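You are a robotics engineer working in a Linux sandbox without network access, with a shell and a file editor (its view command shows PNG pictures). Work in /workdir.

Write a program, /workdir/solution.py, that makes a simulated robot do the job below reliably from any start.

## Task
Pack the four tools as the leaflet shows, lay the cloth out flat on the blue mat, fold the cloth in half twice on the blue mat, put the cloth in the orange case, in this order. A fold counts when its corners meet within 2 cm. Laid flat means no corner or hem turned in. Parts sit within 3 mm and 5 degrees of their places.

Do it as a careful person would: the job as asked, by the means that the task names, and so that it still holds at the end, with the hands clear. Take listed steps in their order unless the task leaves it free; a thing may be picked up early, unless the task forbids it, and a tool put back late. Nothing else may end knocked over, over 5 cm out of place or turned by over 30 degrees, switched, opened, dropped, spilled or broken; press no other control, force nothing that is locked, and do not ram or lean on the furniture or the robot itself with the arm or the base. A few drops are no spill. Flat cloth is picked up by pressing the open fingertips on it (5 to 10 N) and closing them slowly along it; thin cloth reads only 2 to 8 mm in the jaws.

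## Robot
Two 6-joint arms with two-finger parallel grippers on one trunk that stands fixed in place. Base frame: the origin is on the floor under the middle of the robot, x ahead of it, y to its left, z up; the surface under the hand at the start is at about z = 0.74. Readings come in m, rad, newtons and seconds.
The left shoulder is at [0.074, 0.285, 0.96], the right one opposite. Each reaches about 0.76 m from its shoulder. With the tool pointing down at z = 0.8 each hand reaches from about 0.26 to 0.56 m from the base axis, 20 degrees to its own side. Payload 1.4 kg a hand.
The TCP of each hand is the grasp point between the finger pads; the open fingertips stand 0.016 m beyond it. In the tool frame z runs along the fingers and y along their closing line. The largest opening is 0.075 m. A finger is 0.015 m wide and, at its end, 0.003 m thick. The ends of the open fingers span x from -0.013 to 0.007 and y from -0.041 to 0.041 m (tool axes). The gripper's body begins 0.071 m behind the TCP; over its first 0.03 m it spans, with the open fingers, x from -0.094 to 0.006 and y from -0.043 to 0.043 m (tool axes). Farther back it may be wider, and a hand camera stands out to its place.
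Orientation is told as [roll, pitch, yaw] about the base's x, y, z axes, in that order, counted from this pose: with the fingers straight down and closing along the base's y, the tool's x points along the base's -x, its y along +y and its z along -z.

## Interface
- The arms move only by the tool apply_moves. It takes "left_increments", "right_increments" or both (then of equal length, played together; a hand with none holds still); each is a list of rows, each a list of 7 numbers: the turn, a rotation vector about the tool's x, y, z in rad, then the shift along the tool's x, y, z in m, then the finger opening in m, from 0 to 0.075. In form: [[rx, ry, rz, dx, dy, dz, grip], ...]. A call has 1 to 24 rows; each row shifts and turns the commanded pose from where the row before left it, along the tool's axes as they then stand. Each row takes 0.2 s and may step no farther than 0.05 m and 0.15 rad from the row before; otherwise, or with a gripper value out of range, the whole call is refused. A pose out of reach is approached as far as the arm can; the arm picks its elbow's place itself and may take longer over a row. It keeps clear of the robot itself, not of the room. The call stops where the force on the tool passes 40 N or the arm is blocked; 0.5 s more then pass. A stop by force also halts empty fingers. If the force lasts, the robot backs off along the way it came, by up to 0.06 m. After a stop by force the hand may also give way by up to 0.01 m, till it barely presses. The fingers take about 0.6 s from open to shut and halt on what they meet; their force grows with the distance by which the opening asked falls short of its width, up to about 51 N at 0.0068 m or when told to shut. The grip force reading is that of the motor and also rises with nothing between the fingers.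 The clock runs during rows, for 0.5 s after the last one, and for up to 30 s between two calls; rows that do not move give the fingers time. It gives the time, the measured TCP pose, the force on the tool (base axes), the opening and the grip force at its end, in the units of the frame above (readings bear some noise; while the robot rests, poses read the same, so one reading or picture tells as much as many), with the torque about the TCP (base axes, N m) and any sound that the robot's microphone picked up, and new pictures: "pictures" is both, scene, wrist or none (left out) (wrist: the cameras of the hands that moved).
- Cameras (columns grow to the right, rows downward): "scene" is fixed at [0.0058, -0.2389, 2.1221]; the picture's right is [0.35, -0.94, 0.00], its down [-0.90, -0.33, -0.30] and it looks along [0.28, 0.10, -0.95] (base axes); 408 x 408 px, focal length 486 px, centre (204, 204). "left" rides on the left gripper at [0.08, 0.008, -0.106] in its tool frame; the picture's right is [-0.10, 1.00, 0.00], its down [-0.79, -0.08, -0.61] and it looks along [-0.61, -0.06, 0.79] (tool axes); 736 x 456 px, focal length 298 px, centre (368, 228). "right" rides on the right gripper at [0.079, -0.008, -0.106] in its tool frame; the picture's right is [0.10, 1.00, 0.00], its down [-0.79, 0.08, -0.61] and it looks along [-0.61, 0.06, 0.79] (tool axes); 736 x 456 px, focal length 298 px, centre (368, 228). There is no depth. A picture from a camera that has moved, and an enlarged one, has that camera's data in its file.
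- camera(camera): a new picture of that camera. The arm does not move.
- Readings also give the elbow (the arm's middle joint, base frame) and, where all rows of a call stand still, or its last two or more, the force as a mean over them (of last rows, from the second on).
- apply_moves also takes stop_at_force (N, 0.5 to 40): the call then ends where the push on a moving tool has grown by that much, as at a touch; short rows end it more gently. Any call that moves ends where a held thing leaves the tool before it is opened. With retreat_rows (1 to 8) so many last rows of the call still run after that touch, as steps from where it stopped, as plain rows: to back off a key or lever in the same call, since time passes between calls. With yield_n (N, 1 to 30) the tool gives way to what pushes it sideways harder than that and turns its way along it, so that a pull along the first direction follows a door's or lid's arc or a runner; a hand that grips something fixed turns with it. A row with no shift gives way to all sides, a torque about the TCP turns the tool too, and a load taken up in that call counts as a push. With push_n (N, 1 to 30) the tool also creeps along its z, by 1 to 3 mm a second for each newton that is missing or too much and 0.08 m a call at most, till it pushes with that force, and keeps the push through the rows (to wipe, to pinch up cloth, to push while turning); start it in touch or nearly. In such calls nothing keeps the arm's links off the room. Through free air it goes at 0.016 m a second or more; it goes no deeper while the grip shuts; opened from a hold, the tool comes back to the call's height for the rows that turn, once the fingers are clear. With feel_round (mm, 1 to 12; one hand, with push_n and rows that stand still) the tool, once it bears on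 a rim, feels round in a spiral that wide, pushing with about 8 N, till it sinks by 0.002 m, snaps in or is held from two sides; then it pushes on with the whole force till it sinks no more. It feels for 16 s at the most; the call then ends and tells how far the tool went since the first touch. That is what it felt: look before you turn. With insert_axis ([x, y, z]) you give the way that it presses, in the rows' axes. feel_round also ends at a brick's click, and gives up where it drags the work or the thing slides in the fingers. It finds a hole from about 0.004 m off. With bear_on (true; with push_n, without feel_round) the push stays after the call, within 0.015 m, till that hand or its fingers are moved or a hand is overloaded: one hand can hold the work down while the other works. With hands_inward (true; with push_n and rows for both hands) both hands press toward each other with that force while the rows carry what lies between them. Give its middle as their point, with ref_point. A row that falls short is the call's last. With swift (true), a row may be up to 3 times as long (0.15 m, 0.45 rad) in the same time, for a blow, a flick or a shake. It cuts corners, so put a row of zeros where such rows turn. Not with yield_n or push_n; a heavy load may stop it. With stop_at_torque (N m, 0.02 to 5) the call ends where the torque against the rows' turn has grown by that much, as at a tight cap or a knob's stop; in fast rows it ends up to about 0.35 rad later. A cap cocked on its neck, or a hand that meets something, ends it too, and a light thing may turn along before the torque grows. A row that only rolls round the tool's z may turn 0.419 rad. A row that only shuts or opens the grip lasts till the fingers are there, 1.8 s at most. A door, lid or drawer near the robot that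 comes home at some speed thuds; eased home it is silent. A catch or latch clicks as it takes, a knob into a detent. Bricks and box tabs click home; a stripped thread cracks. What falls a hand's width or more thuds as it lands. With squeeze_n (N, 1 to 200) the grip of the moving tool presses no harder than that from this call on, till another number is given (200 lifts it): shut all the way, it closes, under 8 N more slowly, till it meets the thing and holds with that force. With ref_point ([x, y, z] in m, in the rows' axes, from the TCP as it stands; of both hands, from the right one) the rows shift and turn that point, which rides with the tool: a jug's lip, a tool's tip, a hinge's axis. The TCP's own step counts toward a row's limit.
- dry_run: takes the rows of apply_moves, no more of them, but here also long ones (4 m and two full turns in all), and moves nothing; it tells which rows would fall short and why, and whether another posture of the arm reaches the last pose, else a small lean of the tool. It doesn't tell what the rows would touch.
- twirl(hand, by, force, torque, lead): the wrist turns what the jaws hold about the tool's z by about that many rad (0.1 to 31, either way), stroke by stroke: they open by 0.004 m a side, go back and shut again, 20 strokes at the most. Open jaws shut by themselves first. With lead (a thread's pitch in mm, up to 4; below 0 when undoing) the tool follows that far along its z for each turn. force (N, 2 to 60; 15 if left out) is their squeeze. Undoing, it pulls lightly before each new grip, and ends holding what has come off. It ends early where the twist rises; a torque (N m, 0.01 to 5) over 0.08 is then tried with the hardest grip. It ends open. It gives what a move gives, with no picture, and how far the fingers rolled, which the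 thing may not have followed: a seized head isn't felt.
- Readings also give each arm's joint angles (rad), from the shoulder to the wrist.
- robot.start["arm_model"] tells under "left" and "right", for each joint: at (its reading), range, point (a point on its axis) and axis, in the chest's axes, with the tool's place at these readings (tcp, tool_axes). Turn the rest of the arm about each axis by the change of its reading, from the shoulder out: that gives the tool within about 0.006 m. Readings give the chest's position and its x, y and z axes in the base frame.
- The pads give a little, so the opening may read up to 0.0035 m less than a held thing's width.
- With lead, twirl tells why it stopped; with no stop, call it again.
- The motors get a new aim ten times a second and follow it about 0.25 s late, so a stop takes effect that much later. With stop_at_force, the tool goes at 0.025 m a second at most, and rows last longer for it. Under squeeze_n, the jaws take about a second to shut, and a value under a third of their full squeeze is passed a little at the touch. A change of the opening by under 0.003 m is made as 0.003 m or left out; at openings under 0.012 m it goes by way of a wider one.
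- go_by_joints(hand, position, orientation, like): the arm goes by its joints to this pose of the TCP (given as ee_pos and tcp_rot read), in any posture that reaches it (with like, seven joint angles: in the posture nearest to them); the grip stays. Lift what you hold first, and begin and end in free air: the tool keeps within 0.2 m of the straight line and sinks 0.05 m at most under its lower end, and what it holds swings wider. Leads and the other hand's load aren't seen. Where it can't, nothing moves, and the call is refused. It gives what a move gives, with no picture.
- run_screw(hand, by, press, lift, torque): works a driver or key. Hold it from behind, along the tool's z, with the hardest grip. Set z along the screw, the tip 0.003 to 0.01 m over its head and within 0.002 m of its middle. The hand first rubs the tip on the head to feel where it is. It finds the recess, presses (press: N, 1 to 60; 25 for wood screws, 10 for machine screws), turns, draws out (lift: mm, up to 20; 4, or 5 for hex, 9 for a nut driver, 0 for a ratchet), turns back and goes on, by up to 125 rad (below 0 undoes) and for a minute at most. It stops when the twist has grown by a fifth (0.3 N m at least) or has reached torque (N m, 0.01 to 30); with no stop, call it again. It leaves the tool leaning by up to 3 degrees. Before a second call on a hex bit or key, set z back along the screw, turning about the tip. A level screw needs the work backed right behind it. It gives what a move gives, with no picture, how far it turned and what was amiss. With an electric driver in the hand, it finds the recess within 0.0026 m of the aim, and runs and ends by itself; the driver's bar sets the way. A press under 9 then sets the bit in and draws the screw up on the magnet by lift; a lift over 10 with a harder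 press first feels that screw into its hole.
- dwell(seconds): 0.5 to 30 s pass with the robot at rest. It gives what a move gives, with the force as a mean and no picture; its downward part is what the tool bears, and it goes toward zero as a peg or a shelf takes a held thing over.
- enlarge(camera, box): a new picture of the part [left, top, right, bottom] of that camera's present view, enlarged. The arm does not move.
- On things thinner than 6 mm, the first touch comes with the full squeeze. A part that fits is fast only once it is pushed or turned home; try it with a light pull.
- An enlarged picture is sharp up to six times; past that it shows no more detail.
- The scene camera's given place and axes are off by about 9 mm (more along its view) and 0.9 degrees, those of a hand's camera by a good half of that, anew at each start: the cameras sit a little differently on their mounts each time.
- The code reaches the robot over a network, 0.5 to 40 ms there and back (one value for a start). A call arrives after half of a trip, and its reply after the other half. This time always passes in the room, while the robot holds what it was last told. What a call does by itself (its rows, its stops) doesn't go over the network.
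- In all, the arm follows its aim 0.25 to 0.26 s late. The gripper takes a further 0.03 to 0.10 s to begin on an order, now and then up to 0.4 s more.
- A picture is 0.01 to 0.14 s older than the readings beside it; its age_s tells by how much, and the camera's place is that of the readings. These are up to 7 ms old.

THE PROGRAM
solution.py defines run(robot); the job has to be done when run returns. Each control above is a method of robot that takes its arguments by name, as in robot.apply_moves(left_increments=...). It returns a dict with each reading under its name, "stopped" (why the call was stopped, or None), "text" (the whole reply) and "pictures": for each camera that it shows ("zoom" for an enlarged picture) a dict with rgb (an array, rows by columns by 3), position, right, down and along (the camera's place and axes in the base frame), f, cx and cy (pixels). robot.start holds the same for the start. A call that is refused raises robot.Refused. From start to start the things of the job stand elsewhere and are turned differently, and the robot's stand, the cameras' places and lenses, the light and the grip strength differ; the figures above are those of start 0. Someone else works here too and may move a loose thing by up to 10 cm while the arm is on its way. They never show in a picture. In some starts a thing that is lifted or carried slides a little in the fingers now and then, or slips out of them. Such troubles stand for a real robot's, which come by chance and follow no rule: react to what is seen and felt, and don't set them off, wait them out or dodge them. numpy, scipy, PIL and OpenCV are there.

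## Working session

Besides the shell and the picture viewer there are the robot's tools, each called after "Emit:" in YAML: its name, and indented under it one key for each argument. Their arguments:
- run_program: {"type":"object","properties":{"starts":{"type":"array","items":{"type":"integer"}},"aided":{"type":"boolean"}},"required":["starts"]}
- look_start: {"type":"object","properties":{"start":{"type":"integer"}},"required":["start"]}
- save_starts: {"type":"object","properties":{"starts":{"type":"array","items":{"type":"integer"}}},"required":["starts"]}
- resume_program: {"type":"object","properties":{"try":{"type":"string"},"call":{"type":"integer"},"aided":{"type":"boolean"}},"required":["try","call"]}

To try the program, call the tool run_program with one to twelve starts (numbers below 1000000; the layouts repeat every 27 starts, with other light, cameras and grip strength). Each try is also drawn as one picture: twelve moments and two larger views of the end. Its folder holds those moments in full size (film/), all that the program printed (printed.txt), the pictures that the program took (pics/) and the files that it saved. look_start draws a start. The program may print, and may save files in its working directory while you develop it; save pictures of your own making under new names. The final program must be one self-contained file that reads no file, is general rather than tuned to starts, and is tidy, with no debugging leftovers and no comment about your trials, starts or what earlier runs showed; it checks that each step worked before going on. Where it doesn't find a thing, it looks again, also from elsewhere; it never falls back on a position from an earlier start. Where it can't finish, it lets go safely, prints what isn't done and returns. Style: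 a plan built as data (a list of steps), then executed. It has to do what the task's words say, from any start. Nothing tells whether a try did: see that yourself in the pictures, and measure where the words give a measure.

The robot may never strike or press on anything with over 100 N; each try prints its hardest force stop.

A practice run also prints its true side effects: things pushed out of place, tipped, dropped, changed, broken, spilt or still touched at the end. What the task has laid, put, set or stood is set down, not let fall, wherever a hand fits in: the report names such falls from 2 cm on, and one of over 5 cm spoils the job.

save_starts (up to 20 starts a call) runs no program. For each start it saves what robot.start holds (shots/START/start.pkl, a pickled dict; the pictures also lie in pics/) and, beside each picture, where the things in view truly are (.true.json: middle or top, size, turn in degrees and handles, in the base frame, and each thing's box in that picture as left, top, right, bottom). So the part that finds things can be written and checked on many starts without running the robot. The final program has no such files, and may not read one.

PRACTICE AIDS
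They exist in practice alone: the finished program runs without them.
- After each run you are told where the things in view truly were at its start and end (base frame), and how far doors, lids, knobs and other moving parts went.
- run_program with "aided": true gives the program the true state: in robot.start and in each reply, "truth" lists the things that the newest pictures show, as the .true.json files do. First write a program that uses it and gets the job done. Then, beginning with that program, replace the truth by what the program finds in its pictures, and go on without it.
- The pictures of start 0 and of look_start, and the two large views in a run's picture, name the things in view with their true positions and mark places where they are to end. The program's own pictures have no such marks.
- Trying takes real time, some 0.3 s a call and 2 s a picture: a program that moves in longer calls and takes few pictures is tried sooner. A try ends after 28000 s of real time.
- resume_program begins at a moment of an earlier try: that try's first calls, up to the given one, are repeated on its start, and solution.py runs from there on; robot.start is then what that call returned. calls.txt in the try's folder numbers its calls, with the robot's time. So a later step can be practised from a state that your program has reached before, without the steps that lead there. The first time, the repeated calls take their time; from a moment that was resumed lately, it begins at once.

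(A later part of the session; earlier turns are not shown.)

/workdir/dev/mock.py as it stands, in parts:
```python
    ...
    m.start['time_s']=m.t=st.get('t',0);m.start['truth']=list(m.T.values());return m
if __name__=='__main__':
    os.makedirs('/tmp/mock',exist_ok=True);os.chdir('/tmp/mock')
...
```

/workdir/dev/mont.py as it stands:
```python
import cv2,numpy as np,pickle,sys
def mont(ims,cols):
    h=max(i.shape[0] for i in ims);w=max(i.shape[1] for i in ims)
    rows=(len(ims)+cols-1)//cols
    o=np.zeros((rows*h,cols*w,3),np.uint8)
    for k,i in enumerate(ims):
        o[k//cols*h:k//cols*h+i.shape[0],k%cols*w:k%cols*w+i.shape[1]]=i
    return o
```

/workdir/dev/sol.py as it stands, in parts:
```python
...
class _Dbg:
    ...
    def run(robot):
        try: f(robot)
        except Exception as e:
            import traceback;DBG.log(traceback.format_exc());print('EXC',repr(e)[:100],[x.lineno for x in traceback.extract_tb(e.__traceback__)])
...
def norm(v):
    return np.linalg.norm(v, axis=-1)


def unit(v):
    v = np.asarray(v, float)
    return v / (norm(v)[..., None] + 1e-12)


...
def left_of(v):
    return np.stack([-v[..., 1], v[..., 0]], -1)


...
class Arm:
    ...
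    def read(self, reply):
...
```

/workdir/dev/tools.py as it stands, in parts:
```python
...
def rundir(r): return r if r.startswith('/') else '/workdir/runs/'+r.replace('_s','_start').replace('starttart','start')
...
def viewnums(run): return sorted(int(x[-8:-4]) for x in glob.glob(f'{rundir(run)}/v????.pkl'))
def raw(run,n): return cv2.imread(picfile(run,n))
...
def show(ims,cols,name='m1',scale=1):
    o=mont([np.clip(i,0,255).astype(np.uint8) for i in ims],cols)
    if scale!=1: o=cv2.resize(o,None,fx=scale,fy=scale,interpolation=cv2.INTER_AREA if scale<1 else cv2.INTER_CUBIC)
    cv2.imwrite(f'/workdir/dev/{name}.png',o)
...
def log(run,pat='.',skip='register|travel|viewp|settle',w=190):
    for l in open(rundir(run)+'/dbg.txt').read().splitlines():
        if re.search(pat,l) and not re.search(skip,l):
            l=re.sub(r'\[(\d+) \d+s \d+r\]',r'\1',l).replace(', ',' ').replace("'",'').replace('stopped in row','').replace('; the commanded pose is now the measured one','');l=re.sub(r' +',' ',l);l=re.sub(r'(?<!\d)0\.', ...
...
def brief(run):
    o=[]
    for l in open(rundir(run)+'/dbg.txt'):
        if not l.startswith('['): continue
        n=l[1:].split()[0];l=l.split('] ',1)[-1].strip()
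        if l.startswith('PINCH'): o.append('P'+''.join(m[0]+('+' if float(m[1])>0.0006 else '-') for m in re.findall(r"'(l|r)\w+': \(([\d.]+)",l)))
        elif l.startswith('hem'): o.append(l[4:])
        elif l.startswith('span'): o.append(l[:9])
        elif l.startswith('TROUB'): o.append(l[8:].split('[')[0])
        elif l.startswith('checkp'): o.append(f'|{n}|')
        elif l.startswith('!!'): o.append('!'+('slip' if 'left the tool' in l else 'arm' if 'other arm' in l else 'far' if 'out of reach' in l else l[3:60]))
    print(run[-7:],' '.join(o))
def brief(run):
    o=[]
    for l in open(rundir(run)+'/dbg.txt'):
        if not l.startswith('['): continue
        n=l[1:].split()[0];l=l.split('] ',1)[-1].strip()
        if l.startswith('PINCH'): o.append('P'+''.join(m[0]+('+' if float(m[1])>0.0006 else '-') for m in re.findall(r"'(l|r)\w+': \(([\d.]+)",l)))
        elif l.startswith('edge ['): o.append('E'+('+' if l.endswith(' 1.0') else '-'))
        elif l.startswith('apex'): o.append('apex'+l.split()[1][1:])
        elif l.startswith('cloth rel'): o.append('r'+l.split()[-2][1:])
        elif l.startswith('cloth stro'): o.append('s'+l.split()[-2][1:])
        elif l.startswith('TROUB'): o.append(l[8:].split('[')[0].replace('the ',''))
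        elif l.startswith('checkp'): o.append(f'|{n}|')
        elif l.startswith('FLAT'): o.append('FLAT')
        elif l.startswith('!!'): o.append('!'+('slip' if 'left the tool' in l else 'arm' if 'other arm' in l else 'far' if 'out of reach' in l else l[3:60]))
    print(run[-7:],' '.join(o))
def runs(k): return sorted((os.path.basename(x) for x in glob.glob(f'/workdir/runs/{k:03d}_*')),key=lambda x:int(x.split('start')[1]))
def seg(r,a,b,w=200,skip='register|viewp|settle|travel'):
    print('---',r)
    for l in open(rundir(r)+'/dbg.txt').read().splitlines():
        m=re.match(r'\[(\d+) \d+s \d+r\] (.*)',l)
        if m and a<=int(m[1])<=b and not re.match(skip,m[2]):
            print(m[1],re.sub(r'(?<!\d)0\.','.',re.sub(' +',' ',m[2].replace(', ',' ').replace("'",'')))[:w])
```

Emit:
run_program:
  starts: [0,1,4,5,7,8,11,12,14,18,19,25]
  aided: true

```text
start 0: the program ran to its end; ended at 459 s after 251 calls; force stops 0; side effects: none; picture: runs/026_start0/film.png
truly, at the start (base frame, m): screen spray middle [0.665, -0.349, 0.793], turned -167.0 degrees; module puller middle [0.572, -0.466, 0.772], turned -30.0 degrees; dusting brush middle [0.666, -0.402, 0.785], turned -168.0 degrees; pocket torch middle [0.651, -0.279, 0.782], turned -7.0 degrees; cloth middle [0.4, 0.343, 0.761], its own corners [[0.296, 0.388, 0.741], [0.339, 0.332, 0.741], [0.467, 0.281, 0.741], [0.442, 0.427, 0.741]], 21% lying open; blue mat top [0.41, 0.01, 0.742], turned -90.0 degrees; orange case top [0.338, -0.325, 0.744], turned -90.0 degrees; service case middle [0.375, -0.325, 0.758], turned -90.0 degrees; brush holder middle [0.57, -0.295, 0.749], turned -90.0 degrees
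truly, at the end (base frame, m): screen spray middle [0.665, -0.349, 0.793], turned -167.0 degrees; module puller middle [0.572, -0.466, 0.772], turned -30.0 degrees; dusting brush middle [0.666, -0.402, 0.785], turned -168.0 degrees; pocket torch middle [0.651, -0.279, 0.782], turned -7.0 degrees; cloth middle [0.426, 0.031, 0.744], its own corners [[0.274, -0.124, 0.745], [0.562, -0.105, 0.759], [0.578, 0.186, 0.743], [0.276, 0.161, 0.746]], 93% lying open; orange case top [0.338, -0.325, 0.744], turned -90.0 degrees; service case middle [0.375, -0.325, 0.758], turned -90.0 degrees; brush holder middle [0.57, -0.295, 0.749], turned -90.0 degrees; case leaflet middle [0.749, -0.03, 0.873], turned -90.0 degrees; scrap tray middle [0.43, 0.595, 0.755], turned -90.0 degrees
EXC RuntimeError('time') [72, 1693, 1529, 1689]

start 1: the program ran to its end; ended at 444 s after 255 calls; force stops 0; side effects: none; picture: runs/026_start1/film.png
truly, at the start (base frame, m): screen spray middle [0.656, -0.237, 0.793], turned 81.0 degrees; module puller middle [0.583, -0.346, 0.772], turned -49.0 degrees; dusting brush middle [0.631, -0.41, 0.785], turned -160.0 degrees; pocket torch middle [0.659, -0.366, 0.782], turned -173.0 degrees; cloth middle [0.431, 0.388, 0.759], its own corners [[0.314, 0.406, 0.746], [0.386, 0.361, 0.741], [0.518, 0.342, 0.742], [0.492, 0.508, 0.741]], 24% lying open; blue mat top [0.41, 0.06, 0.742], turned -90.0 degrees; orange case top [0.338, -0.275, 0.744], turned -90.0 degrees; service case middle [0.375, -0.275, 0.758], turned -90.0 degrees; brush holder middle [0.57, -0.245, 0.749], turned -90.0 degrees
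truly, at the end (base frame, m): screen spray middle [0.656, -0.237, 0.793], turned 81.0 degrees; module puller middle [0.583, -0.346, 0.772], turned -49.0 degrees; dusting brush middle [0.631, -0.41, 0.785], turned -160.0 degrees; pocket torch middle [0.659, -0.366, 0.782], turned -173.0 degrees; cloth middle [0.336, 0.015, 0.753], its own corners [[0.296, 0.2, 0.744], [0.264, -0.095, 0.747], [0.331, -0.053, 0.751], [0.358, 0.096, 0.76]], 28% lying open; blue mat top [0.41, 0.06, 0.742], turned -90.0 degrees; service case middle [0.375, -0.275, 0.758], turned -90.0 degrees; brush holder middle [0.57, -0.245, 0.749], turned -90.0 degrees; case leaflet middle [0.731, 0.053, 0.873], turned -90.0 degrees
EXC RuntimeError('time') [72, 1693, 1529, 1689]

start 4: the program ran to its end; ended at 438 s after 229 calls; force stops 1, the hardest at 40 N; side effects: none; picture: runs/026_start4/film.png
truly, at the start (base frame, m): screen spray middle [0.429, -0.578, 0.793], turned 92.0 degrees; module puller middle [0.602, -0.431, 0.772], turned 47.0 degrees; dusting brush middle [0.636, -0.226, 0.785], turned 140.0 degrees; pocket torch middle [0.656, -0.344, 0.782], turned -3.0 degrees; cloth middle [0.375, 0.283, 0.759], its own corners [[0.328, 0.377, 0.741], [0.322, 0.293, 0.743], [0.36, 0.163, 0.743], [0.421, 0.363, 0.741]], 21% lying open; blue mat top [0.41, -0.04, 0.742], turned -90.0 degrees; orange case top [0.338, -0.375, 0.744], turned -90.0 degrees; service case middle [0.375, -0.375, 0.758], turned -90.0 degrees
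truly, at the end (base frame, m): screen spray middle [0.429, -0.578, 0.793], turned 92.0 degrees; module puller middle [0.602, -0.431, 0.772], turned 47.0 degrees; dusting brush middle [0.636, -0.226, 0.785], turned 140.0 degrees; pocket torch middle [0.656, -0.344, 0.782], turned -3.0 degrees; cloth middle [0.407, 0.015, 0.745], its own corners [[0.535, 0.193, 0.741], [0.268, 0.133, 0.757], [0.287, -0.164, 0.743], [0.571, -0.117, 0.743]], 88% lying open; blue mat top [0.41, -0.04, 0.742], turned -90.0 degrees; orange case top [0.338, -0.375, 0.744], turned -90.0 degrees; service case middle [0.375, -0.375, 0.758], turned -90.0 degrees; brush holder middle [0.57, -0.345, 0.749], turned -90.0 degrees; scrap tray middle [0.43, 0.545, 0.755], turned -90.0 degrees
EXC RuntimeError('time') [72, 1693, 1529, 1689]

start 5: the program ran to its end; ended at 443 s after 261 calls; force stops 0; side effects: none; picture: runs/026_start5/film.png
truly, at the start (base frame, m): screen spray middle [0.62, -0.267, 0.793], turned 22.0 degrees; module puller middle [0.521, -0.381, 0.772], turned 48.0 degrees; dusting brush middle [0.577, -0.115, 0.785], turned -111.0 degrees; pocket torch middle [0.522, -0.126, 0.782], turned -96.0 degrees; cloth middle [0.312, 0.448, 0.758], its own corners [[0.194, 0.48, 0.745], [0.262, 0.43, 0.74], [0.358, 0.338, 0.741], [0.316, 0.527, 0.741]], 23% lying open; blue mat top [0.36, 0.11, 0.742], turned -90.0 degrees; orange case top [0.288, -0.225, 0.744], turned -90.0 degrees; service case middle [0.325, -0.225, 0.758], turned -90.0 degrees; brush holder middle [0.52, -0.195, 0.749], turned -90.0 degrees; case leaflet middle [0.714, 0.059, 0.873], turned -90.0 degrees
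truly, at the end (base frame, m): screen spray middle [0.62, -0.267, 0.793], turned 22.0 degrees; module puller middle [0.521, -0.381, 0.772], turned 48.0 degrees; dusting brush middle [0.577, -0.115, 0.785], turned -111.0 degrees; pocket torch middle [0.522, -0.126, 0.782], turned -96.0 degrees; cloth middle [0.399, 0.074, 0.743], its own corners [[0.237, 0.227, 0.743], [0.246, -0.078, 0.751], [0.557, -0.081, 0.745], [0.55, 0.232, 0.743]], 98% lying open; blue mat top [0.36, 0.11, 0.742], turned -90.0 degrees; orange case top [0.288, -0.225, 0.744], turned -90.0 degrees; service case middle [0.325, -0.225, 0.758], turned -90.0 degrees; brush holder middle [0.52, -0.195, 0.749], turned -90.0 degrees; case leaflet middle [0.714, 0.059, 0.873], turned -90.0 degrees
EXC RuntimeError('time') [72, 1693, 1529, 1689]

start 7: the program ran to its end; ended at 444 s after 248 calls; force stops 3, the hardest at 43 N; side effects: none; picture: runs/026_start7/film.png
truly, at the start (base frame, m): screen spray middle [0.716, -0.198, 0.793], turned 81.0 degrees; module puller middle [0.56, -0.437, 0.772], turned 79.0 degrees; dusting brush middle [0.512, -0.341, 0.785], turned -44.0 degrees; pocket torch middle [0.534, -0.176, 0.782], turned -89.0 degrees; cloth middle [0.387, 0.404, 0.763], its own corners [[0.276, 0.447, 0.747], [0.326, 0.384, 0.74], [0.433, 0.296, 0.741], [0.418, 0.493, 0.74]], 22% lying open; blue mat top [0.36, 0.06, 0.742], turned -90.0 degrees; orange case top [0.288, -0.275, 0.744], turned -90.0 degrees; service case middle [0.325, -0.275, 0.758], turned -90.0 degrees; brush holder middle [0.52, -0.245, 0.749], turned -90.0 degrees; case leaflet middle [0.688, 0.121, 0.873], turned -83.0 degrees
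truly, at the end (base frame, m): screen spray middle [0.716, -0.198, 0.793], turned 81.0 degrees; module puller middle [0.56, -0.437, 0.772], turned 79.0 degrees; dusting brush middle [0.512, -0.341, 0.785], turned -44.0 degrees; cloth middle [0.412, 0.045, 0.747], its own corners [[0.278, 0.205, 0.743], [0.265, -0.105, 0.743], [0.527, -0.1, 0.752], [0.524, 0.194, 0.743]], 79% lying open; blue mat top [0.36, 0.06, 0.742], turned -90.0 degrees; orange case top [0.288, -0.275, 0.744], turned -90.0 degrees; brush holder middle [0.52, -0.245, 0.749], turned -90.0 degrees; case leaflet middle [0.688, 0.121, 0.873], turned -83.0 degrees; service case middle [0.325, -0.275, 0.758], turned -90.0 degrees
EXC RuntimeError('time') [72, 1693, 1529, 1689]

start 8: the program ran to its end; ended at 456 s after 238 calls; force stops 0; side effects: none; picture: runs/026_start8/film.png
truly, at the start (base frame, m): screen spray middle [0.554, -0.504, 0.793], turned -178.0 degrees; module puller middle [0.617, -0.406, 0.772], turned 82.0 degrees; dusting brush middle [0.582, -0.352, 0.785], turned -153.0 degrees; pocket torch middle [0.563, -0.265, 0.782], turned -52.0 degrees; cloth middle [0.342, 0.314, 0.762], its own corners [[0.241, 0.368, 0.752], [0.279, 0.296, 0.741], [0.409, 0.237, 0.746], [0.42, 0.411, 0.742]], 23% lying open; blue mat top [0.36, -0.04, 0.742], turned -90.0 degrees; orange case top [0.288, -0.375, 0.744], turned -90.0 degrees; service case middle [0.325, -0.375, 0.758], turned -90.0 degrees; brush holder middle [0.52, -0.345, 0.749], turned -90.0 degrees
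truly, at the end (base frame, m): screen spray middle [0.554, -0.504, 0.793], turned -178.0 degrees; module puller middle [0.617, -0.406, 0.772], turned 82.0 degrees; pocket torch middle [0.563, -0.265, 0.782], turned -52.0 degrees; cloth middle [0.355, 0.192, 0.75], its own corners [[0.283, 0.233, 0.743], [0.522, 0.237, 0.741], [0.284, 0.238, 0.741], [0.209, 0.112, 0.743]], 48% lying open; orange case top [0.288, -0.375, 0.744], turned -90.0 degrees; brush holder middle [0.52, -0.345, 0.749], turned -90.0 degrees; service case middle [0.325, -0.375, 0.758], turned -90.0 degrees; case leaflet middle [0.715, -0.091, 0.873], turned -92.0 degrees
EXC RuntimeError('time') [72, 1693, 1529, 1689]

start 11: the program ran to its end; ended at 430 s after 238 calls; force stops 0; side effects: none; picture: runs/026_start11/film.png
truly, at the start (base frame, m): screen spray middle [0.571, -0.297, 0.793], turned -78.0 degrees; module puller middle [0.688, -0.241, 0.772], turned -71.0 degrees; dusting brush middle [0.489, -0.422, 0.785], turned 62.0 degrees; pocket torch middle [0.608, -0.353, 0.782], turned -149.0 degrees; cloth middle [0.45, 0.437, 0.76], its own corners [[0.341, 0.499, 0.745], [0.382, 0.421, 0.741], [0.483, 0.364, 0.741], [0.459, 0.512, 0.741]], 25% lying open; blue mat top [0.41, 0.11, 0.742], turned -90.0 degrees; orange case top [0.338, -0.225, 0.744], turned -90.0 degrees; service case middle [0.375, -0.225, 0.758], turned -90.0 degrees; brush holder middle [0.57, -0.195, 0.749], turned -90.0 degrees
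truly, at the end (base frame, m): screen spray middle [0.571, -0.297, 0.793], turned -78.0 degrees; module puller middle [0.688, -0.241, 0.772], turned -71.0 degrees; dusting brush middle [0.489, -0.422, 0.785], turned 62.0 degrees; pocket torch middle [0.608, -0.353, 0.782], turned -149.0 degrees; cloth middle [0.419, 0.077, 0.747], its own corners [[0.572, 0.224, 0.743], [0.277, 0.218, 0.753], [0.29, -0.067, 0.76], [0.542, -0.037, 0.743]], 81% lying open; blue mat top [0.41, 0.11, 0.742], turned -90.0 degrees; orange case top [0.338, -0.225, 0.744], turned -90.0 degrees; brush holder middle [0.57, -0.195, 0.749], turned -90.0 degrees; case leaflet middle [0.729, 0.025, 0.873], turned -90.0 degrees; service case middle [0.375, -0.225, 0.758], turned -90.0 degrees
EXC RuntimeError('time') [72, 1693, 1529, 1689]

start 12: the program ran to its end; ended at 440 s after 232 calls; force stops 0; side effects: none; picture: runs/026_start12/film.png
truly, at the start (base frame, m): screen spray middle [0.61, -0.463, 0.793], turned -37.0 degrees; module puller middle [0.695, -0.345, 0.772], turned 145.0 degrees; dusting brush middle [0.587, -0.3, 0.785], turned -177.0 degrees; pocket torch middle [0.545, -0.362, 0.782], turned 134.0 degrees; cloth middle [0.421, 0.413, 0.76], its own corners [[0.311, 0.414, 0.741], [0.374, 0.382, 0.741], [0.491, 0.346, 0.742], [0.475, 0.528, 0.743]], 23% lying open; blue mat top [0.36, 0.06, 0.742], turned -90.0 degrees; orange case top [0.288, -0.275, 0.744], turned -90.0 degrees; service case middle [0.325, -0.275, 0.758], turned -90.0 degrees; brush holder middle [0.52, -0.245, 0.749], turned -90.0 degrees; case leaflet middle [0.702, 0.046, 0.873], turned -83.0 degrees
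truly, at the end (base frame, m): screen spray middle [0.61, -0.463, 0.793], turned -37.0 degrees; module puller middle [0.695, -0.345, 0.772], turned 145.0 degrees; dusting brush middle [0.587, -0.3, 0.785], turned -177.0 degrees; pocket torch middle [0.545, -0.362, 0.782], turned 134.0 degrees; cloth middle [0.379, 0.034, 0.745], its own corners [[0.212, 0.092, 0.743], [0.215, 0.045, 0.755], [0.472, -0.126, 0.748], [0.463, -0.101, 0.745]], 54% lying open; blue mat top [0.36, 0.06, 0.742], turned -90.0 degrees; orange case top [0.288, -0.275, 0.744], turned -90.0 degrees; case leaflet middle [0.702, 0.046, 0.873], turned -83.0 degrees; brush holder middle [0.52, -0.245, 0.749], turned -90.0 degrees; service case middle [0.325, -0.275, 0.758], turned -90.0 degrees
EXC RuntimeError('time') [72, 1695, 1564, 1689]

start 14: the program ran to its end; ended at 238 s after 131 calls; force stops 0; side effects: screen cloth is still touched; picture: runs/026_start14/film.png
truly, at the start (base frame, m): screen spray middle [0.587, -0.232, 0.793], turned 82.0 degrees; module puller middle [0.61, -0.447, 0.772], turned 7.0 degrees; dusting brush middle [0.395, -0.527, 0.785], turned 177.0 degrees; pocket torch middle [0.523, -0.391, 0.782], turned 93.0 degrees; cloth middle [0.394, 0.335, 0.762], its own corners [[0.285, 0.354, 0.751], [0.349, 0.307, 0.741], [0.45, 0.243, 0.742], [0.394, 0.404, 0.741]], 20% lying open; blue mat top [0.36, 0.01, 0.742], turned -90.0 degrees; orange case top [0.288, -0.325, 0.744], turned -90.0 degrees; service case middle [0.325, -0.325, 0.758], turned -90.0 degrees; brush holder middle [0.52, -0.295, 0.749], turned -90.0 degrees
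truly, at the end (base frame, m): screen spray middle [0.587, -0.232, 0.793], turned 82.0 degrees; module puller middle [0.61, -0.447, 0.772], turned 7.0 degrees; dusting brush middle [0.395, -0.527, 0.785], turned 177.0 degrees; pocket torch middle [0.523, -0.391, 0.782], turned 93.0 degrees; cloth middle [0.58, 0.223, 0.834], its own corners [[0.626, 0.218, 0.742], [0.633, 0.198, 0.796], [0.569, 0.241, 0.868], [0.587, 0.274, 0.766]], 11% lying open; blue mat top [0.36, 0.01, 0.742], turned -90.0 degrees; orange case top [0.288, -0.325, 0.744], turned -90.0 degrees; service case middle [0.325, -0.325, 0.758], turned -90.0 degrees; case leaflet middle [0.722, -0.03, 0.873], turned -90.0 degrees; brush holder middle [0.52, -0.295, 0.749], turned -90.0 degrees
EXC Trouble('the cloth is not in view') [72, 1693, 1529, 1690, 1361, 1380, 1348, 1035]

start 18: the program ran to its end; ended at 464 s after 252 calls; force stops 0; side effects: none; picture: runs/026_start18/film.png
truly, at the start (base frame, m): screen spray middle [0.688, -0.243, 0.793], turned 141.0 degrees; module puller middle [0.719, -0.446, 0.772], turned 101.0 degrees; dusting brush middle [0.484, -0.441, 0.785], turned -129.0 degrees; pocket torch middle [0.754, -0.255, 0.782], turned 16.0 degrees; cloth middle [0.519, 0.438, 0.756], its own corners [[0.39, 0.469, 0.741], [0.453, 0.433, 0.741], [0.59, 0.386, 0.741], [0.639, 0.541, 0.741]], 34% lying open; blue mat top [0.46, 0.06, 0.742], turned -90.0 degrees; orange case top [0.388, -0.275, 0.744], turned -90.0 degrees; service case middle [0.425, -0.275, 0.758], turned -90.0 degrees; brush holder middle [0.62, -0.245, 0.749], turned -90.0 degrees
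truly, at the end (base frame, m): screen spray middle [0.688, -0.243, 0.793], turned 141.0 degrees; module puller middle [0.719, -0.446, 0.772], turned 101.0 degrees; dusting brush middle [0.484, -0.441, 0.785], turned -129.0 degrees; pocket torch middle [0.754, -0.255, 0.782], turned 16.0 degrees; cloth middle [0.442, 0.048, 0.744], its own corners [[0.282, 0.193, 0.743], [0.304, -0.109, 0.753], [0.582, -0.103, 0.743], [0.58, 0.197, 0.758]], 94% lying open; blue mat top [0.46, 0.06, 0.742], turned -90.0 degrees; orange case top [0.388, -0.275, 0.744], turned -90.0 degrees; brush holder middle [0.62, -0.245, 0.749], turned -90.0 degrees; service case middle [0.425, -0.275, 0.758], turned -90.0 degrees; case leaflet middle [0.799, 0.032, 0.873], turned -90.0 degrees
EXC RuntimeError('time') [72, 1693, 1529, 1689]

start 19: the program ran to its end; ended at 446 s after 230 calls; force stops 0; side effects: none; picture: runs/026_start19/film.png
truly, at the start (base frame, m): screen spray middle [0.516, -0.313, 0.793], turned 119.0 degrees; module puller middle [0.67, -0.451, 0.772], turned 154.0 degrees; dusting brush middle [0.628, -0.616, 0.785], turned -130.0 degrees; pocket torch middle [0.621, -0.359, 0.782], turned -44.0 degrees; cloth middle [0.374, 0.294, 0.762], its own corners [[0.271, 0.285, 0.75], [0.329, 0.274, 0.741], [0.466, 0.254, 0.741], [0.373, 0.389, 0.741]], 21% lying open; blue mat top [0.36, -0.09, 0.742], turned -90.0 degrees; orange case top [0.288, -0.425, 0.744], turned -90.0 degrees; service case middle [0.325, -0.425, 0.758], turned -90.0 degrees; brush holder middle [0.52, -0.395, 0.749], turned -90.0 degrees
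truly, at the end (base frame, m): screen spray middle [0.516, -0.313, 0.793], turned 119.0 degrees; module puller middle [0.67, -0.451, 0.772], turned 154.0 degrees; pocket torch middle [0.621, -0.359, 0.782], turned -44.0 degrees; cloth middle [0.464, -0.045, 0.746], its own corners [[0.508, -0.219, 0.748], [0.47, 0.088, 0.743], [0.355, 0.119, 0.757], [0.339, -0.174, 0.763]], 66% lying open; blue mat top [0.36, -0.09, 0.742], turned -90.0 degrees; orange case top [0.288, -0.425, 0.744], turned -90.0 degrees; case leaflet middle [0.707, -0.083, 0.873], turned -90.0 degrees; brush holder middle [0.52, -0.395, 0.749], turned -90.0 degrees; service case middle [0.325, -0.425, 0.758], turned -90.0 degrees; scrap tray middle [0.38, 0.495, 0.755], turned -90.0 degrees
EXC RuntimeError('time') [72, 1693, 1529, 1689]

start 25: the program ran to its end; ended at 412 s after 241 calls; force stops 0; side effects: none; picture: runs/026_start25/film.png
truly, at the start (base frame, m): screen spray middle [0.729, -0.4, 0.793], turned 149.0 degrees; module puller middle [0.536, -0.54, 0.772], turned 120.0 degrees; dusting brush middle [0.585, -0.384, 0.785], turned -17.0 degrees; pocket torch middle [0.596, -0.29, 0.782], turned 98.0 degrees; cloth middle [0.357, 0.32, 0.757], its own corners [[0.227, 0.315, 0.745], [0.3, 0.292, 0.74], [0.446, 0.263, 0.743], [0.423, 0.455, 0.741]], 33% lying open; blue mat top [0.36, -0.04, 0.742], turned -90.0 degrees; orange case top [0.288, -0.375, 0.744], turned -90.0 degrees; service case middle [0.325, -0.375, 0.758], turned -90.0 degrees; brush holder middle [0.52, -0.345, 0.749], turned -90.0 degrees; case leaflet middle [0.689, -0.037, 0.873], turned -91.0 degrees
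truly, at the end (base frame, m): screen spray middle [0.729, -0.4, 0.793], turned 149.0 degrees; module puller middle [0.536, -0.54, 0.772], turned 120.0 degrees; dusting brush middle [0.585, -0.384, 0.785], turned -17.0 degrees; pocket torch middle [0.596, -0.29, 0.782], turned 98.0 degrees; cloth middle [0.385, -0.023, 0.744], its own corners [[0.241, 0.142, 0.743], [0.244, -0.166, 0.753], [0.507, -0.191, 0.743], [0.548, 0.121, 0.743]], 92% lying open; blue mat top [0.36, -0.04, 0.742], turned -90.0 degrees; orange case top [0.288, -0.375, 0.744], turned -90.0 degrees; service case middle [0.325, -0.375, 0.758], turned -90.0 degrees; brush holder middle [0.52, -0.345, 0.749], turned -90.0 degrees
```

```bash
cd /workdir/dev && cat > q9.py <<'EOF'
from tools import *
def brief(run):
    o=[]
    for l in open(rundir(run)+'/dbg.txt'):
        if not l.startswith('['): continue
        n=l[1:].split()[0];l=l.split('] ',1)[-1].strip()
        if l.startswith('PINCH'): o.append('P'+''.join(m[0]+('+' if float(m[1])>0.0006 else '-') for m in re.findall(r"'(l|r)\w+': \(([\d.]+)",l)))
        elif l.startswith('edge ['): o.append('E'+('+' if l.endswith(' 1.0') else '-'))
        elif l.startswith('apex'): o.append('apex'+l.split()[1][1:])
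        elif l.startswith('cloth rel'): o.append('r'+l.split()[-2][1:])
        elif l.startswith('cloth stro'): o.append('s'+l.split()[-2][1:])
        elif l.startswith('TROUB'): o.append(l[8:].split('[')[0].replace('the ',''))
        elif l.startswith('checkp'): o.append(f'|{n}|')
        elif l.startswith('FLAT'): o.append('FLAT')
        elif l.startswith('cloth once'): o.append('ONCE')
        elif l.startswith('cloth twice'): o.append('TWICE')
        elif l.startswith('!!'): o.append('!'+('slip' if 'left the tool' in l else 'arm' if 'other arm' in l else 'body' if "robot's body" in l else 'far' if 'out of reach' in l else l[3:60]))
    print(run[-7:],' '.join(o))
if __name__=='__main__':
    for r in runs(int(sys.argv[1])): brief(r)
EOF
python q9.py 26
```

```text
_start0 Pl+ cloth has been moved  |29| Pl+ Pr+ r.36 apex.234 Pr+ r.4 |73| E- Pl+r+ r.51 |89| E+ Pr+l+ r.73 |107| E+ Pr-l+ Pr+ r.74 |130| E- Pl+r+ r.93 |148| s.95 |162| s.99 |176| FLAT Pl-r- cloth could not be pinched  FLAT Pl+r- cloth could not be pinched  E- Pl+r+ r.97 |223| FLAT Pl+r+ pinch is a wad  E- Pl+r+ r.93
_start1 Pl- Pl+ !slip Pr- Pr+ r.5 apex.365 Pr+ r.67 |62| E- Pl-r+ Pl+ r.74 |83| E+ Pr+l- Pl+ r.87 |106| s.95 |117| s.97 |129| s.98 |141| FLAT !slip !slip Pl+r- cloth could not be pinched  FLAT !slip Pl+r+ pinch is a wad  E- Pl+r+ r.93 |198| s.98 |212| E+ Pr+l+ !far !far !far arms were stopped on their way  |238| E- Pl+r- Pr+ r.28
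_start4 !slip Pl+ Pr+ r.45 apex.4 Pr+ r.77 |54| E- Pl+r- Pr- Pr+ r.92 |82| s.98 |96| !STOP stopped in row 8 (left hand): the force on the tool  s.97 |112| E- Pl-r- Pl+r+ r.44 |137| Pl+ Pr+ r.5 apex.315 Pr+ r.4 |181| E- Pl+r+ r.51 |197| E+ Pr+l+ r.7 |217| E- Pl+r+ r.88
_start5 Pl+ Pr+ r.33 apex.288 cloth could not be pinched  |43| E- Pl+r+ r.54 |60| E- Pl+r- Pr+ r.7 |81| E+ Pr+l- Pl+ r.89 |101| s.96 |113| s.97 |125| E- Pl-r- cloth could not be pinched  |137| s.98 |150| FLAT !slip !slip Pl-r- cloth could not be pinched  s.98 |178| s.98 |188| s.98 |198| s.98 |208| E- Pl-r+ Pl+ r.92 |231| s.97 |244| s.98 |255| s.98
_start7 Pl+ Pr+ r.38 apex.259 Pr- Pr+ r.53 |55| E- Pl+r- Pr+ r.59 |76| E- Pl-r+ Pl+ r.4 |98| E- Pl+r+ r.48 |115| E+ Pr-l- Pr+l+ r.78 |137| E- Pl-r- Pl+r+ r.76 |159| E+ Pr+l+ r.89 |175| s.9 |189| !STOP stopped in row 3 (right hand): the force on the tool !body !body !refused it found no way there; nothing moved !body !refused it found no way there; nothing moved arms were stopped on their way  !refused it found no way there; nothing moved !refused it found no way there; nothing moved |210| E- Pl+r+ r.81 |226| E+ Pr+l+ !slip !STOP stopped in row 7 (right hand): the force on the tool !STOP stopped in row 6 (right hand): the force on the tool arms were stopped on their way 
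_start8 Pl+ Pr+ r.25 apex.321 Pr+ r.27 |52| E- Pl+r+ r.28 |69| E- Pl+r+ r.32 |86| E+ Pr-l+ Pr+ r.56 |109| E+ Pr+l- Pl+ r.57 |133| E+ Pr+l+ r.48 |152| E- Pl-r+ Pl+ r.7 |174| E+ Pr+l+ r.83 |192| s.91 |205| s.98 |218| E+ Pr+l- !arm Pl+ r.48
start11 !slip Pl+ !slip Pr+ r.34 apex.304 Pr+ r.62 |56| E- !slip Pl-r+ Pl+ r.89 |82| E+ Pr+l+ r.9 |98| s.97 |110| FLAT !slip !slip Pl+r- cloth could not be pinched  s.99 |143| s.97 |155| E+ !slip Pr-l- Pr+l+ r.83 |180| s.95 |191| s.95 |204| E- Pl-r- Pl+r+ r.82 |226| E+ Pr+l+ r.81
start12 Pl+ Pr- Pr- Pr+ r.49 apex.309 Pr+ r.52 |60| E+ Pr+l+ r.74 |76| E- Pl+r+ r.9 |92| E+ !slip Pr-l+ Pr+ r.91 |116| s.98 |127| FLAT !slip !slip Pl+r- cloth could not be pinched  s.98 |162| s.94 |173| E- Pl+r+ r.95 |191| E+ Pr+l+ r.9 |207| s.98 |220| FLAT Pl+r+ r.54
start14 Pl+ Pr+ r.33 apex.185 Pr+ r.31 |51| E+ Pr+l+ r.3 |67| E+ cloth has been moved  |74| E+ Pr+l+ r.25 |90| E+ cloth has been moved  |97| cloth has been moved  |108| E+ Pr-l+ cloth has been moved  !arm !arm
start18 Pl+ Pr+ r.56 apex.274 Pr- Pr- Pr+ r.41 |64| E- Pl+r+ r.47 |81| E- Pl+r+ r.38 |97| E- Pl+r+ r.67 |115| E+ Pr+l+ r.83 |132| s.91 |146| s.96 |160| E- Pl-r+ Pl+ r.95 |184| s.98 |198| s.96 |212| E- Pl-r+ Pl+ r.85 |235| E+ Pr+l- Pl+ r.94
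start19 Pl+ Pr+ r.44 apex.229 Pr- Pr- Pr+ r.33 |59| E+ cloth has been moved  |70| Pl+ Pr+ r.23 apex.209 Pr+ r.47 |115| E+ Pr+l+ r.51 |132| E- Pl+r+ r.81 |149| E+ Pr+l+ r.87 |165| E+ Pr-l+ Pr+ r.79 |186| E+ Pr+l+ r.72 |202| E+ Pr+l+ r.74 |218| E+ Pr+l+ r.66
start25 !slip !slip !slip Pl+ !slip !slip Pl- !slip Pl+ Pr+ r.42 apex.344 !slip Pr- Pr+ r.41 |81| E+ cloth has been moved  |88| E+ cloth has been moved  |95| E+ Pr+l+ r.89 |114| s.97 |125| FLAT !slip !slip Pl-r- cloth could not be pinched  s.98 |155| FLAT !slip !slip Pl-r- cloth could not be pinched  s.98 |182| FLAT !slip Pl-r- cloth could not be pinched  s.99 |209| s.97 |221| FLAT !slip !slip Pl-r+ cloth could not be pinched 
```

```bash
cd /workdir/dev && python - <<'EOF'
from tools import *
seg('026_s25',125,150,skip='register|viewp|travel')
seg('026_s0',176,200)
seg('026_s12',127,140)
seg('026_s12',220,240)
EOF
grep -n "" ../runs/026_start25/calls.txt | sed -n 128,140p | cut -c1-220
```

```text
--- 026_s25
125 checkpoint 125 sheet_views trailing
125 sides [302 305 301 303] [ 2 -4 8 2] [ 8 10 3 5] .998 [ .391 -.019]
125 FLAT
125 cloth flat [[243 147 743] [234 -159 753] [533 -173 753] [551 132 743]] .97 .758
125 plan [[268.0 .0] [88.0 .0]] .0 .0
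129 settle left [-1.9 7.7 -5.6] [ .9 .6 -. ]
129 settle right [-.6 .6 -2.6] [-.2 .3 .6]
130 settle left [-.1 .6 .1] [ .3 -.1 -.1]
130 settle right [1.6 .6 1.3] [ .2 -.2 . ]
132 pressed {left: [-1.0 -2.0 1.0] right: [-2.0 .0 1.0]}
133 !! STOP stopped in row 3 (right hand): the held thing left the tool; the commanded pose is now the measured one
135 !! STOP stopped in row 3 (left hand): the held thing left the tool; the commanded pose is now the measured one
137 shut {left: (.0017 [-.0 -.0 1.0]) right: (.0015 [-3.0 -.0 1.0])}
138 PINCH .04 {left: (.0 [-92.0 .0] [.388 .117]) right: (.0 [88.0 .0] [.379 -.151])}
138 TROUBLE the cloth could not be pinched [fold_once:1556 take_cloth:1216]
138 cloth failed [[243 147 743] [239 -162 753] [532 -175 752] [550 133 743]] .97 .756
145 sides [294 307 300 306] [ 2 -3 7 -2] [ 5 10 4 7] .996 [ .391 -.019]
145 slide [-.05 -. ]
145 plan [[1.0 -33.0] [-3.0 -33.0]] .0 .67
147 settle left [-1.1 -.2 -2.1] [-.1 .5 .1]
147 settle right [-1.3 1.1 -1.9] [.3 .1 .1]
148 settle left [-1. .1 .3] [-.1 .3 .1]
148 settle right [-1.7 -.3 -.1] [-.1 .3 .3]
149 pressed {left: [2.0 1.0 1.0] right: [2.0 -1.0 1.0]}
150 stroke .05 [.002 .003]
--- 026_s0
176 checkpoint 176 sheet_views trailing
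176 sides [305 306 304 307] [ 3 -4 2 -1] [ 2 11 3 5] 1.014 [.409 .026]
176 FLAT
176 cloth flat [[251 -128 747] [556 -120 758] [565 182 743] [254 182 745]] .99 .758
176 plan [[269.0 .0] [89.0 .0]] .0 -.0
183 pressed {left: [-5.0 2.0 .0] right: [-2.0 -1.0 1.0]}
184 shut {left: (.0 [-3.0 2.0 .0]) right: (.0 [-1.0 -1.0 .0])}
185 PINCH .04 {left: (.0 [-91.0 .0] [.403 .161]) right: (.0 [89.0 .0] [.4 -.11])}
185 TROUBLE the cloth could not be pinched [fold_once:1556 take_cloth:1216]
185 cloth failed [[253 -130 747] [552 -121 758] [565 182 743] [259 184 745]] .98 .758
190 sides [299 306 299 311] [ 4 -5 3 -4] [ 2 11 4 7] 1.01 [.409 .026]
190 FLAT
190 cloth flat [[253 -130 747] [552 -121 758] [565 182 743] [259 184 745]] .98 .758
190 plan [[269.0 .0] [89.0 .0]] .0 .0
197 pressed {left: [-4.0 2.0 .0] right: [-1.0 -.0 .0]}
198 shut {left: (.0089 [-1.0 2.0 .0]) right: (.0 [-1.0 -.0 .0])}
199 PINCH .04 {left: (.0017 [-91.0 .0] [.404 .162]) right: (.0 [89.0 .0] [.4 -.111])}
199 TROUBLE the cloth could not be pinched [fold_once:1556 take_cloth:1216]
199 cloth failed [[257 -121 745] [550 -109 758] [536 199 743] [285 188 744]] .89 .776
--- 026_s12
127 checkpoint 127 sheet_views trailing
127 sides [310 300 297 309] [ 1 -1 -3 3] [5 9 5 3] 1.011 [.38 .055]
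127 FLAT
127 cloth flat [[237 226 743] [537 192 743] [524 -109 748] [214 -86 744]] .98 .755
127 plan [[267.0 .0] [87.0 .0]] .0 -.0
133 pressed {left: [-1.0 -1.0 1.0] right: [-3.0 -.0 1.0]}
134 !! STOP stopped in row 5 (left hand): the held thing left the tool; the commanded pose is now the measured one
136 !! STOP stopped in row 4 (left hand): the held thing left the tool; the commanded pose is now the measured one
138 shut {left: (.0017 [.0 -.0 1.0]) right: (.0017 [-1.0 -1.0 1.0])}
139 PINCH .04 {left: (.0017 [-93.0 .0] [.38 .19]) right: (.0 [87.0 .0] [.367 -.078])}
139 TROUBLE the cloth could not be pinched [fold_once:1556 take_cloth:1216]
139 cloth failed [[260 232 743] [530 199 743] [521 -105 746] [217 -80 743]] .93 .777
--- 026_s12
220 checkpoint 220 sheet_views trailing
220 sides [308 307 296 311] [-2 -4 2 2] [ 4 11 3 4] 1.019 [.38 .052]
220 FLAT
220 cloth flat [[237 224 744] [541 190 743] [523 -118 743] [212 -90 743]] .98 .753
220 plan [[267.0 .0] [87.0 .0]] .0 .0
226 pressed {left: [-1.0 -.0 1.0] right: [-2.0 -1.0 .0]}
227 shut {left: (.0017 [-.0 .0 1.0]) right: (.0084 [-1.0 -1.0 .0])}
228 PINCH .04 {left: (.0019 [-93.0 .0] [.379 .19]) right: (.0017 [87.0 .0] [.364 -.083])}
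229 cloth hung [[211 23 800] [218 11 774] [485 -140 762] [450 -170 800]] .12 .933
230 cloth laid [[209 74 743] [217 38 756] [472 -127 748] [471 -103 746]] .5 .766
232 cloth released [[212 92 743] [215 45 755] [472 -126 748] [463 -101 745]] .54 .757
232 Traceback (most recent call last):
128:128 231.1 s camera
129:129 232.0 s apply_moves
130:130 232.8 s apply_moves
131:131 233.5 s apply_moves
132:132 234.9 s apply_moves
133:133 236.6 s apply_moves
134:134 237.5 s apply_moves
135:135 239.3 s apply_moves
136:136 240.2 s apply_moves
137:137 254.2 s apply_moves
138:138 255.6 s apply_moves
139:139 256.3 s go_by_joints
140:140 257.0 s go_by_joints
```

```bash
cd /workdir/dev && cat > q10.py <<'EOF'
from tools import *
for k in map(int,sys.argv[1:]):
  for r in runs(k):
    T={int(l.split(':')[0]):float(l.split()[1]) for l in open(rundir(r)+'/calls.txt') if re.match(r'\d+: ',l)}
    L=open(rundir(r)+'/dbg.txt').read().splitlines();out=[]
    for i,l in enumerate(L):
        if '] FLAT' in l or (k<25 and 0):
            seq=[]
            for m in L[i+1:i+25]:
                n=int(m[1:].split()[0]);t=m.split('] ',1)[1]
                if t.startswith('pressed'): n0=n
                if t.startswith('shut'): seq.append(f"{[round(T[j]-T[j-1],1) for j in range(n0+1,n+1)]} "+' '.join(re.findall(r"\(([\d.]+)",t)))
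                if t.startswith('PINCH'): seq.append('-> '+' '.join(re.findall(r"': \(([\d.]+)",t)));break
            print(r,l.split()[0],*seq)
EOF
python q10.py 25 26; ls ../runs | awk -F_ '{print $1}' | uniq -c | tr '\n' ' '; grep -c PINCH ../runs/02[234]_*/dbg.txt
```

```text
      1 002       1 004       1 005       3 006       1 007       3 008       2 009       6 010       6 011       6 012       1 013       1 014       1 015       1 016       1 017       1 018       1 019       1 020      12 021       1 022       1 023       1 024      12 025      12 026 ../runs/022_start21/dbg.txt:0
../runs/023_start18/dbg.txt:0
../runs/024_start21/dbg.txt:2Traceback (most recent call last):
  File "/workdir/dev/q10.py", line 12, in <module>
    if t.startswith('shut'): seq.append(f"{[round(T[j]-T[j-1],1) for j in range(n0+1,n+1)]} "+' '.join(re.findall(r"\(([\d.]+)",t)))
                                                  ~^^^
KeyError: 144
```

```bash
cd /workdir/dev && head -3 ../runs/025_start0/calls.txt; sed -i "s/if re.match(r'\\\\d+: ',l)/if re.match(r'\\\\d+:',l)/; s/T={int(l.split(':')\[0\]):float(l.split()\[1\])/T={int(l.split(':')[0]):float(l.split(':')[1].split()[0])/" q10.py; grep -n "T=" q10.py; python q10.py 25 26; grep -v "register\|viewp\|travel\|settle" ../runs/024_start21/dbg.txt | head -20 | cut -c1-200
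```

```text
1 2.6 s apply_moves
2 4.2 s apply_moves
3 5.0 s apply_moves
4:    T={int(l.split(':')[0]):float(l.split(':')[1].split()[0]) for l in open(rundir(r)+'/calls.txt') if re.match(r'\d+:',l)}
[138 187s 306r] flat? [0.319 0.316] [12  6  5 12 16  2  8 32] 0.956 -0.018 -0.02
[139 190s 309r] plan [[-1.0, 0.0]] 0.0 0.0
[143 195s 323r] pressed {'left': [-0.0, -0.0, 1.0]}
[144 197s 333r] stroke 0.044 0.015
[145 198s 339r] stroke 0.044 0.001
[146 199s 346r] cloth stroked [[259, 204, 742], [545, 192, 745], [536, -98, 754], [275, -99, 746]] 0.84 0.775
[146 199s 346r] plan [[-134.0, -0.0]] 0.0 0.0
[150 206s 360r] pressed {'left': [-2.0, -1.0, 1.0]}
[151 208s 363r] stroke 0.025 0.008
[152 209s 364r] stroke 0.025 -0.005
[153 210s 366r] cloth stroked [[259, 204, 742], [545, 192, 745], [536, -98, 754], [275, -99, 746]] 0.84 0.775
[153 210s 366r] plan [[-1.0, 11.0]] 0.0 0.04
[154 215s 374r] plan [[37.0, 44.0]] 0.03 0.64
[157 217s 381r] flat? [0.287 0.308] [26  4 11  8 19 10 19 16] 0.851 0.001 -0.01
[157 217s 381r] plan [[270.0, 0.0], [90.0, 0.0]] 0.0 0.0
[163 224s 398r] pressed {'left': [-2.0, -1.0, 1.0], 'right': [-1.0, 1.0, 1.0]}
[164 227s 413r] shut {'left': (0.0019, [-1.0, -1.0, 1.0]), 'right': (0.0019, [-2.0, 1.0, 1.0])}
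[165 228s 421r] PINCH 0.04 {'left': (0.0019, [-90.0, 0.0], [0.408, 0.192]), 'right': (0.0019, [90.0, 0.0], [0.407, -0.08])}
[166 232s 442r] cloth hung [[233, 18, 770], [246, 15, 804], [500, -153, 802], [496, -157, 766]] 0.12 0.94
[167 235s 463r] cloth laid [[260, 45, 743], [289, 68, 743], [556, -96, 743], [522, -132, 744]] 0.54 0.768Traceback (most recent call last):
  File "/workdir/dev/q10.py", line 12, in <module>
    if t.startswith('shut'): seq.append(f"{[round(T[j]-T[j-1],1) for j in range(n0+1,n+1)]} "+' '.join(re.findall(r"\(([\d.]+)",t)))
                                                  ~^^^
KeyError: 144
```

```bash
cd /workdir/dev && cat > q10.py <<'EOF'
from tools import *
for k in map(int,sys.argv[1:]):
  for r in runs(k):
    T={int(l.split()[0]):float(l.split()[1]) for l in open(rundir(r)+'/calls.txt') if re.match(r'\d+ ',l)}
    L=open(rundir(r)+'/dbg.txt').read().splitlines()
    for i,l in enumerate(L):
        if '] FLAT' in l:
            seq=[]
            for m in L[i+1:i+30]:
                if m[0]!='[': break
                n=int(m[1:].split()[0]);t=m.split('] ',1)[1]
                if t.startswith('pressed'): n0=n
                if t.startswith('shut'): seq.append(f"{[round(T[j]-T[j-1],1) for j in range(n0+1,n+1)]} "+' '.join(re.findall(r"\(([\d.]+)",t)))
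                if t.startswith('PINCH'): seq.append('-> '+' '.join(re.findall(r"': \(([\d.]+)",t)));break
            print(r,l.split()[0],*seq)
EOF
python q10.py 25 26
```

```text
025_start0 [136 [1.6, 2.6] 0.0061 0.0004 -> 0.0015 0.0001
025_start25 [161 [2.7] 0.0019 0.0065 -> 0.0019 0.0061
026_start0 [176 [2.8] 0.0 0.0 -> 0.0 0.0
026_start0 [190 [7.5] 0.0089 0.0 -> 0.0017 0.0
026_start0 [223 [2.7] 0.0071 0.0018 -> 0.0065 0.0018
026_start1 [141 [1.6, 0.9, 7.6] 0.0013 0.0005 -> 0.0008 0.0
026_start1 [161 [1.5, 0.9, 7.6] 0.0075 0.0078 -> 0.007 0.0021
026_start5 [150 [2.7, 1.0, 1.9, 1.4, 14.1] 0.002 0.0017 -> 0.0 0.0
026_start11 [110 [2.3, 1.5, 1.6, 1.4, 13.6] 0.0015 0.0017 -> 0.0015 0.0
026_start12 [127 [3.0, 0.9, 7.3, 1.0, 26.9] 0.0017 0.0017 -> 0.0017 0.0
026_start12 [220 [3.6] 0.0017 0.0084 -> 0.0019 0.0017
026_start25 [125 [1.7, 0.9, 1.8, 0.9, 14.0] 0.0017 0.0015 -> 0.0 0.0
026_start25 [155 [1.8, 1.1, 2.6] 0.0 0.0 -> 0.0 0.0
026_start25 [182 [3.0] 0.0 0.0 -> 0.0 0.0
026_start25 [221 [2.2, 1.0, 2.2, 0.9, 22.1] 0.0017 0.0015 -> 0.0 0.0015
```

```bash
cd /workdir/dev && python - <<'EOF'
from tools import *
print([n for n in viewnums('026_s0') if 176<=n<=235],[n for n in viewnums('026_s12') if 127<=n<=240])
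ims=[raw('026_s0',n) for n in viewnums('026_s0') if 177<=n<=181][:2]+[raw('026_s12',n) for n in viewnums('026_s12') if 221<=n<=226][:2]
show(ims,2)
EOF
```

```text
[178, 179, 187, 188, 190, 192, 193, 204, 205, 207, 208, 219, 220, 222, 225, 226] [129, 130, 146, 147, 156, 157, 159, 161, 171, 172, 175, 176, 187, 188, 190, 193, 194, 205, 206, 216, 217, 219, 222, 223]
```

View /workdir/dev/m1.png

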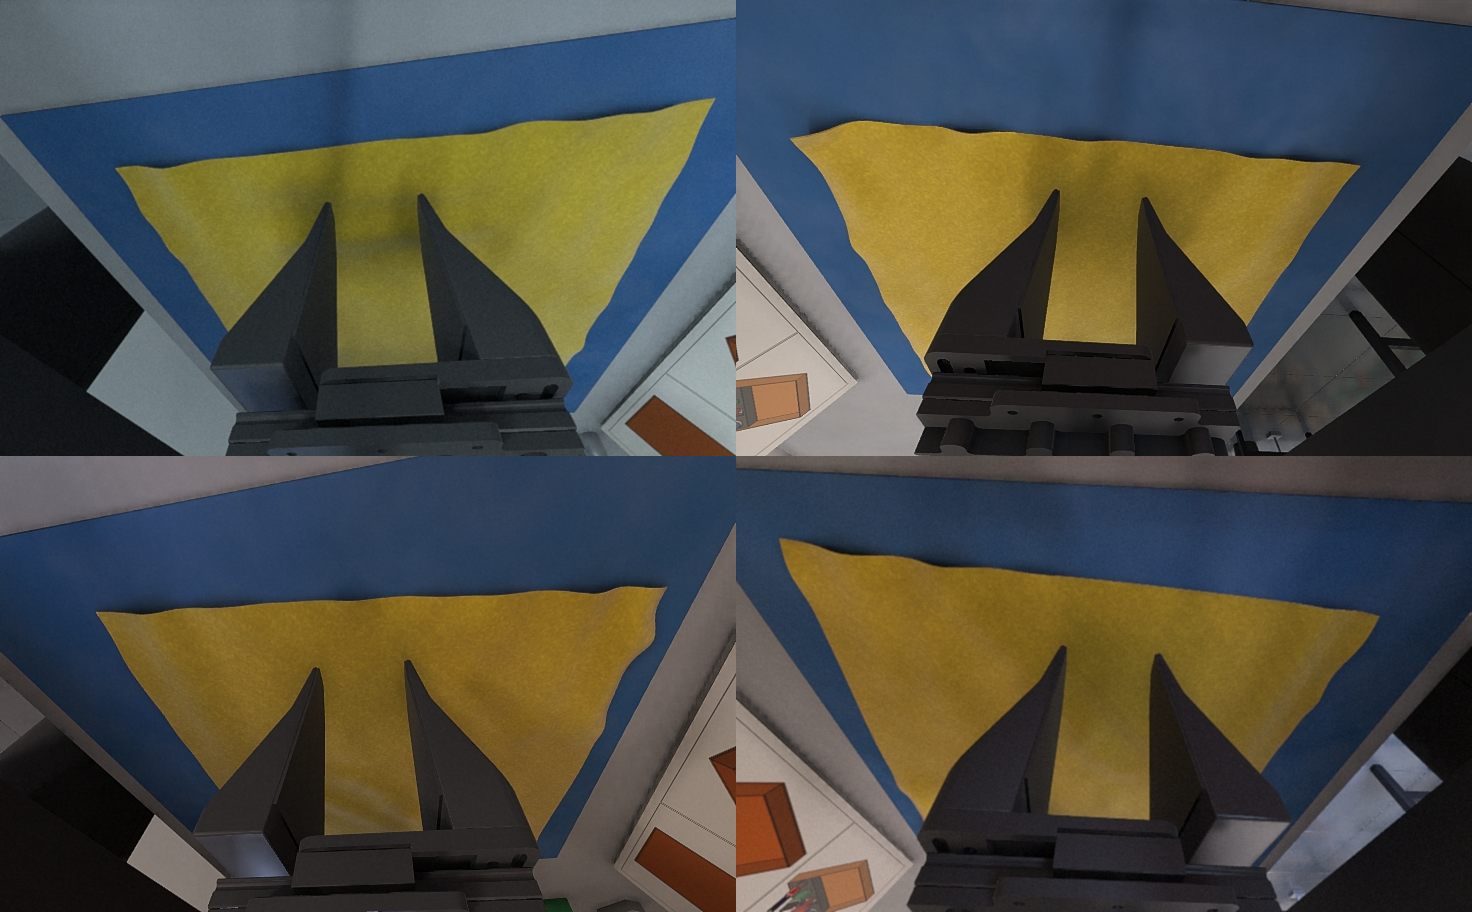

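```bash
cd /workdir/dev && cat > q11.py <<'EOF'
from tools import *
import ast
for k in range(12,27):
  for r in runs(k):
    L=open(rundir(r)+'/dbg.txt').read().splitlines();C=None
    for i,l in enumerate(L):
        m=re.search(r'\] cloth [\w ]+? (\[\[.*\]\]) ([\d.]+)',l)
        if m: C=np.array(ast.literal_eval(m[1]))[:,:2];op=float(m[2])
        if '] PINCH' in l and "'left'" in l and "'right'" in l and C is not None and op>0.8:
            try: d=ast.literal_eval(l[l.index('{'):])
            except Exception: continue
            o=[]
            for h,(w,a,p) in d.items():
                p=np.array(p)*1000;j=np.argsort(norm(C-p))[:2];j=j[np.argsort(C[j,0])];e=C[j[1]]-C[j[0]]
                s=(p-C[j].mean(0))@unit(e)
                o.append((s,f'{h[0]} off {s:+.0f} in {abs((p-C[j[0]])@left_of(unit(e))):.0f} w {w}',j))
            if max(abs(x[0]) for x in o)>40: continue
            res=''
            for m in L[i+1:i+12]:
                if 'TROUBLE' in m: break
                mm=re.search(r'\] cloth (?:released|laid) (\[\[.*\]\])',m)
                if mm:
                    D=np.array(ast.literal_eval(mm[1]))[:,:2];res=' '.join(str(D[x[2][1]]-D[x[2][0]]) for x in o)
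            print(r,l.split()[0],*[x[1] for x in o],res)
EOF
python q11.py; ls ../runs/01[2-9]* -d ../runs/020*; grep -h "cloth\|PINCH\|pinch" ../runs/020_*/dbg.txt | cut -c1-170 | head -20
```

```text
../runs/012_start16
../runs/012_start2
../runs/012_start21
../runs/012_start23
../runs/012_start3
../runs/012_start9
../runs/013_start21
../runs/014_start21
../runs/015_start21
../runs/016_start21
../runs/017_start21
../runs/018_start21
../runs/019_start21
../runs/020_start21Traceback (most recent call last):
  File "/workdir/dev/q11.py", line 13, in <module>
    for h,(w,a,p) in d.items():
          ^^^^^^^
ValueError: too many values to unpack (expected 3)
```

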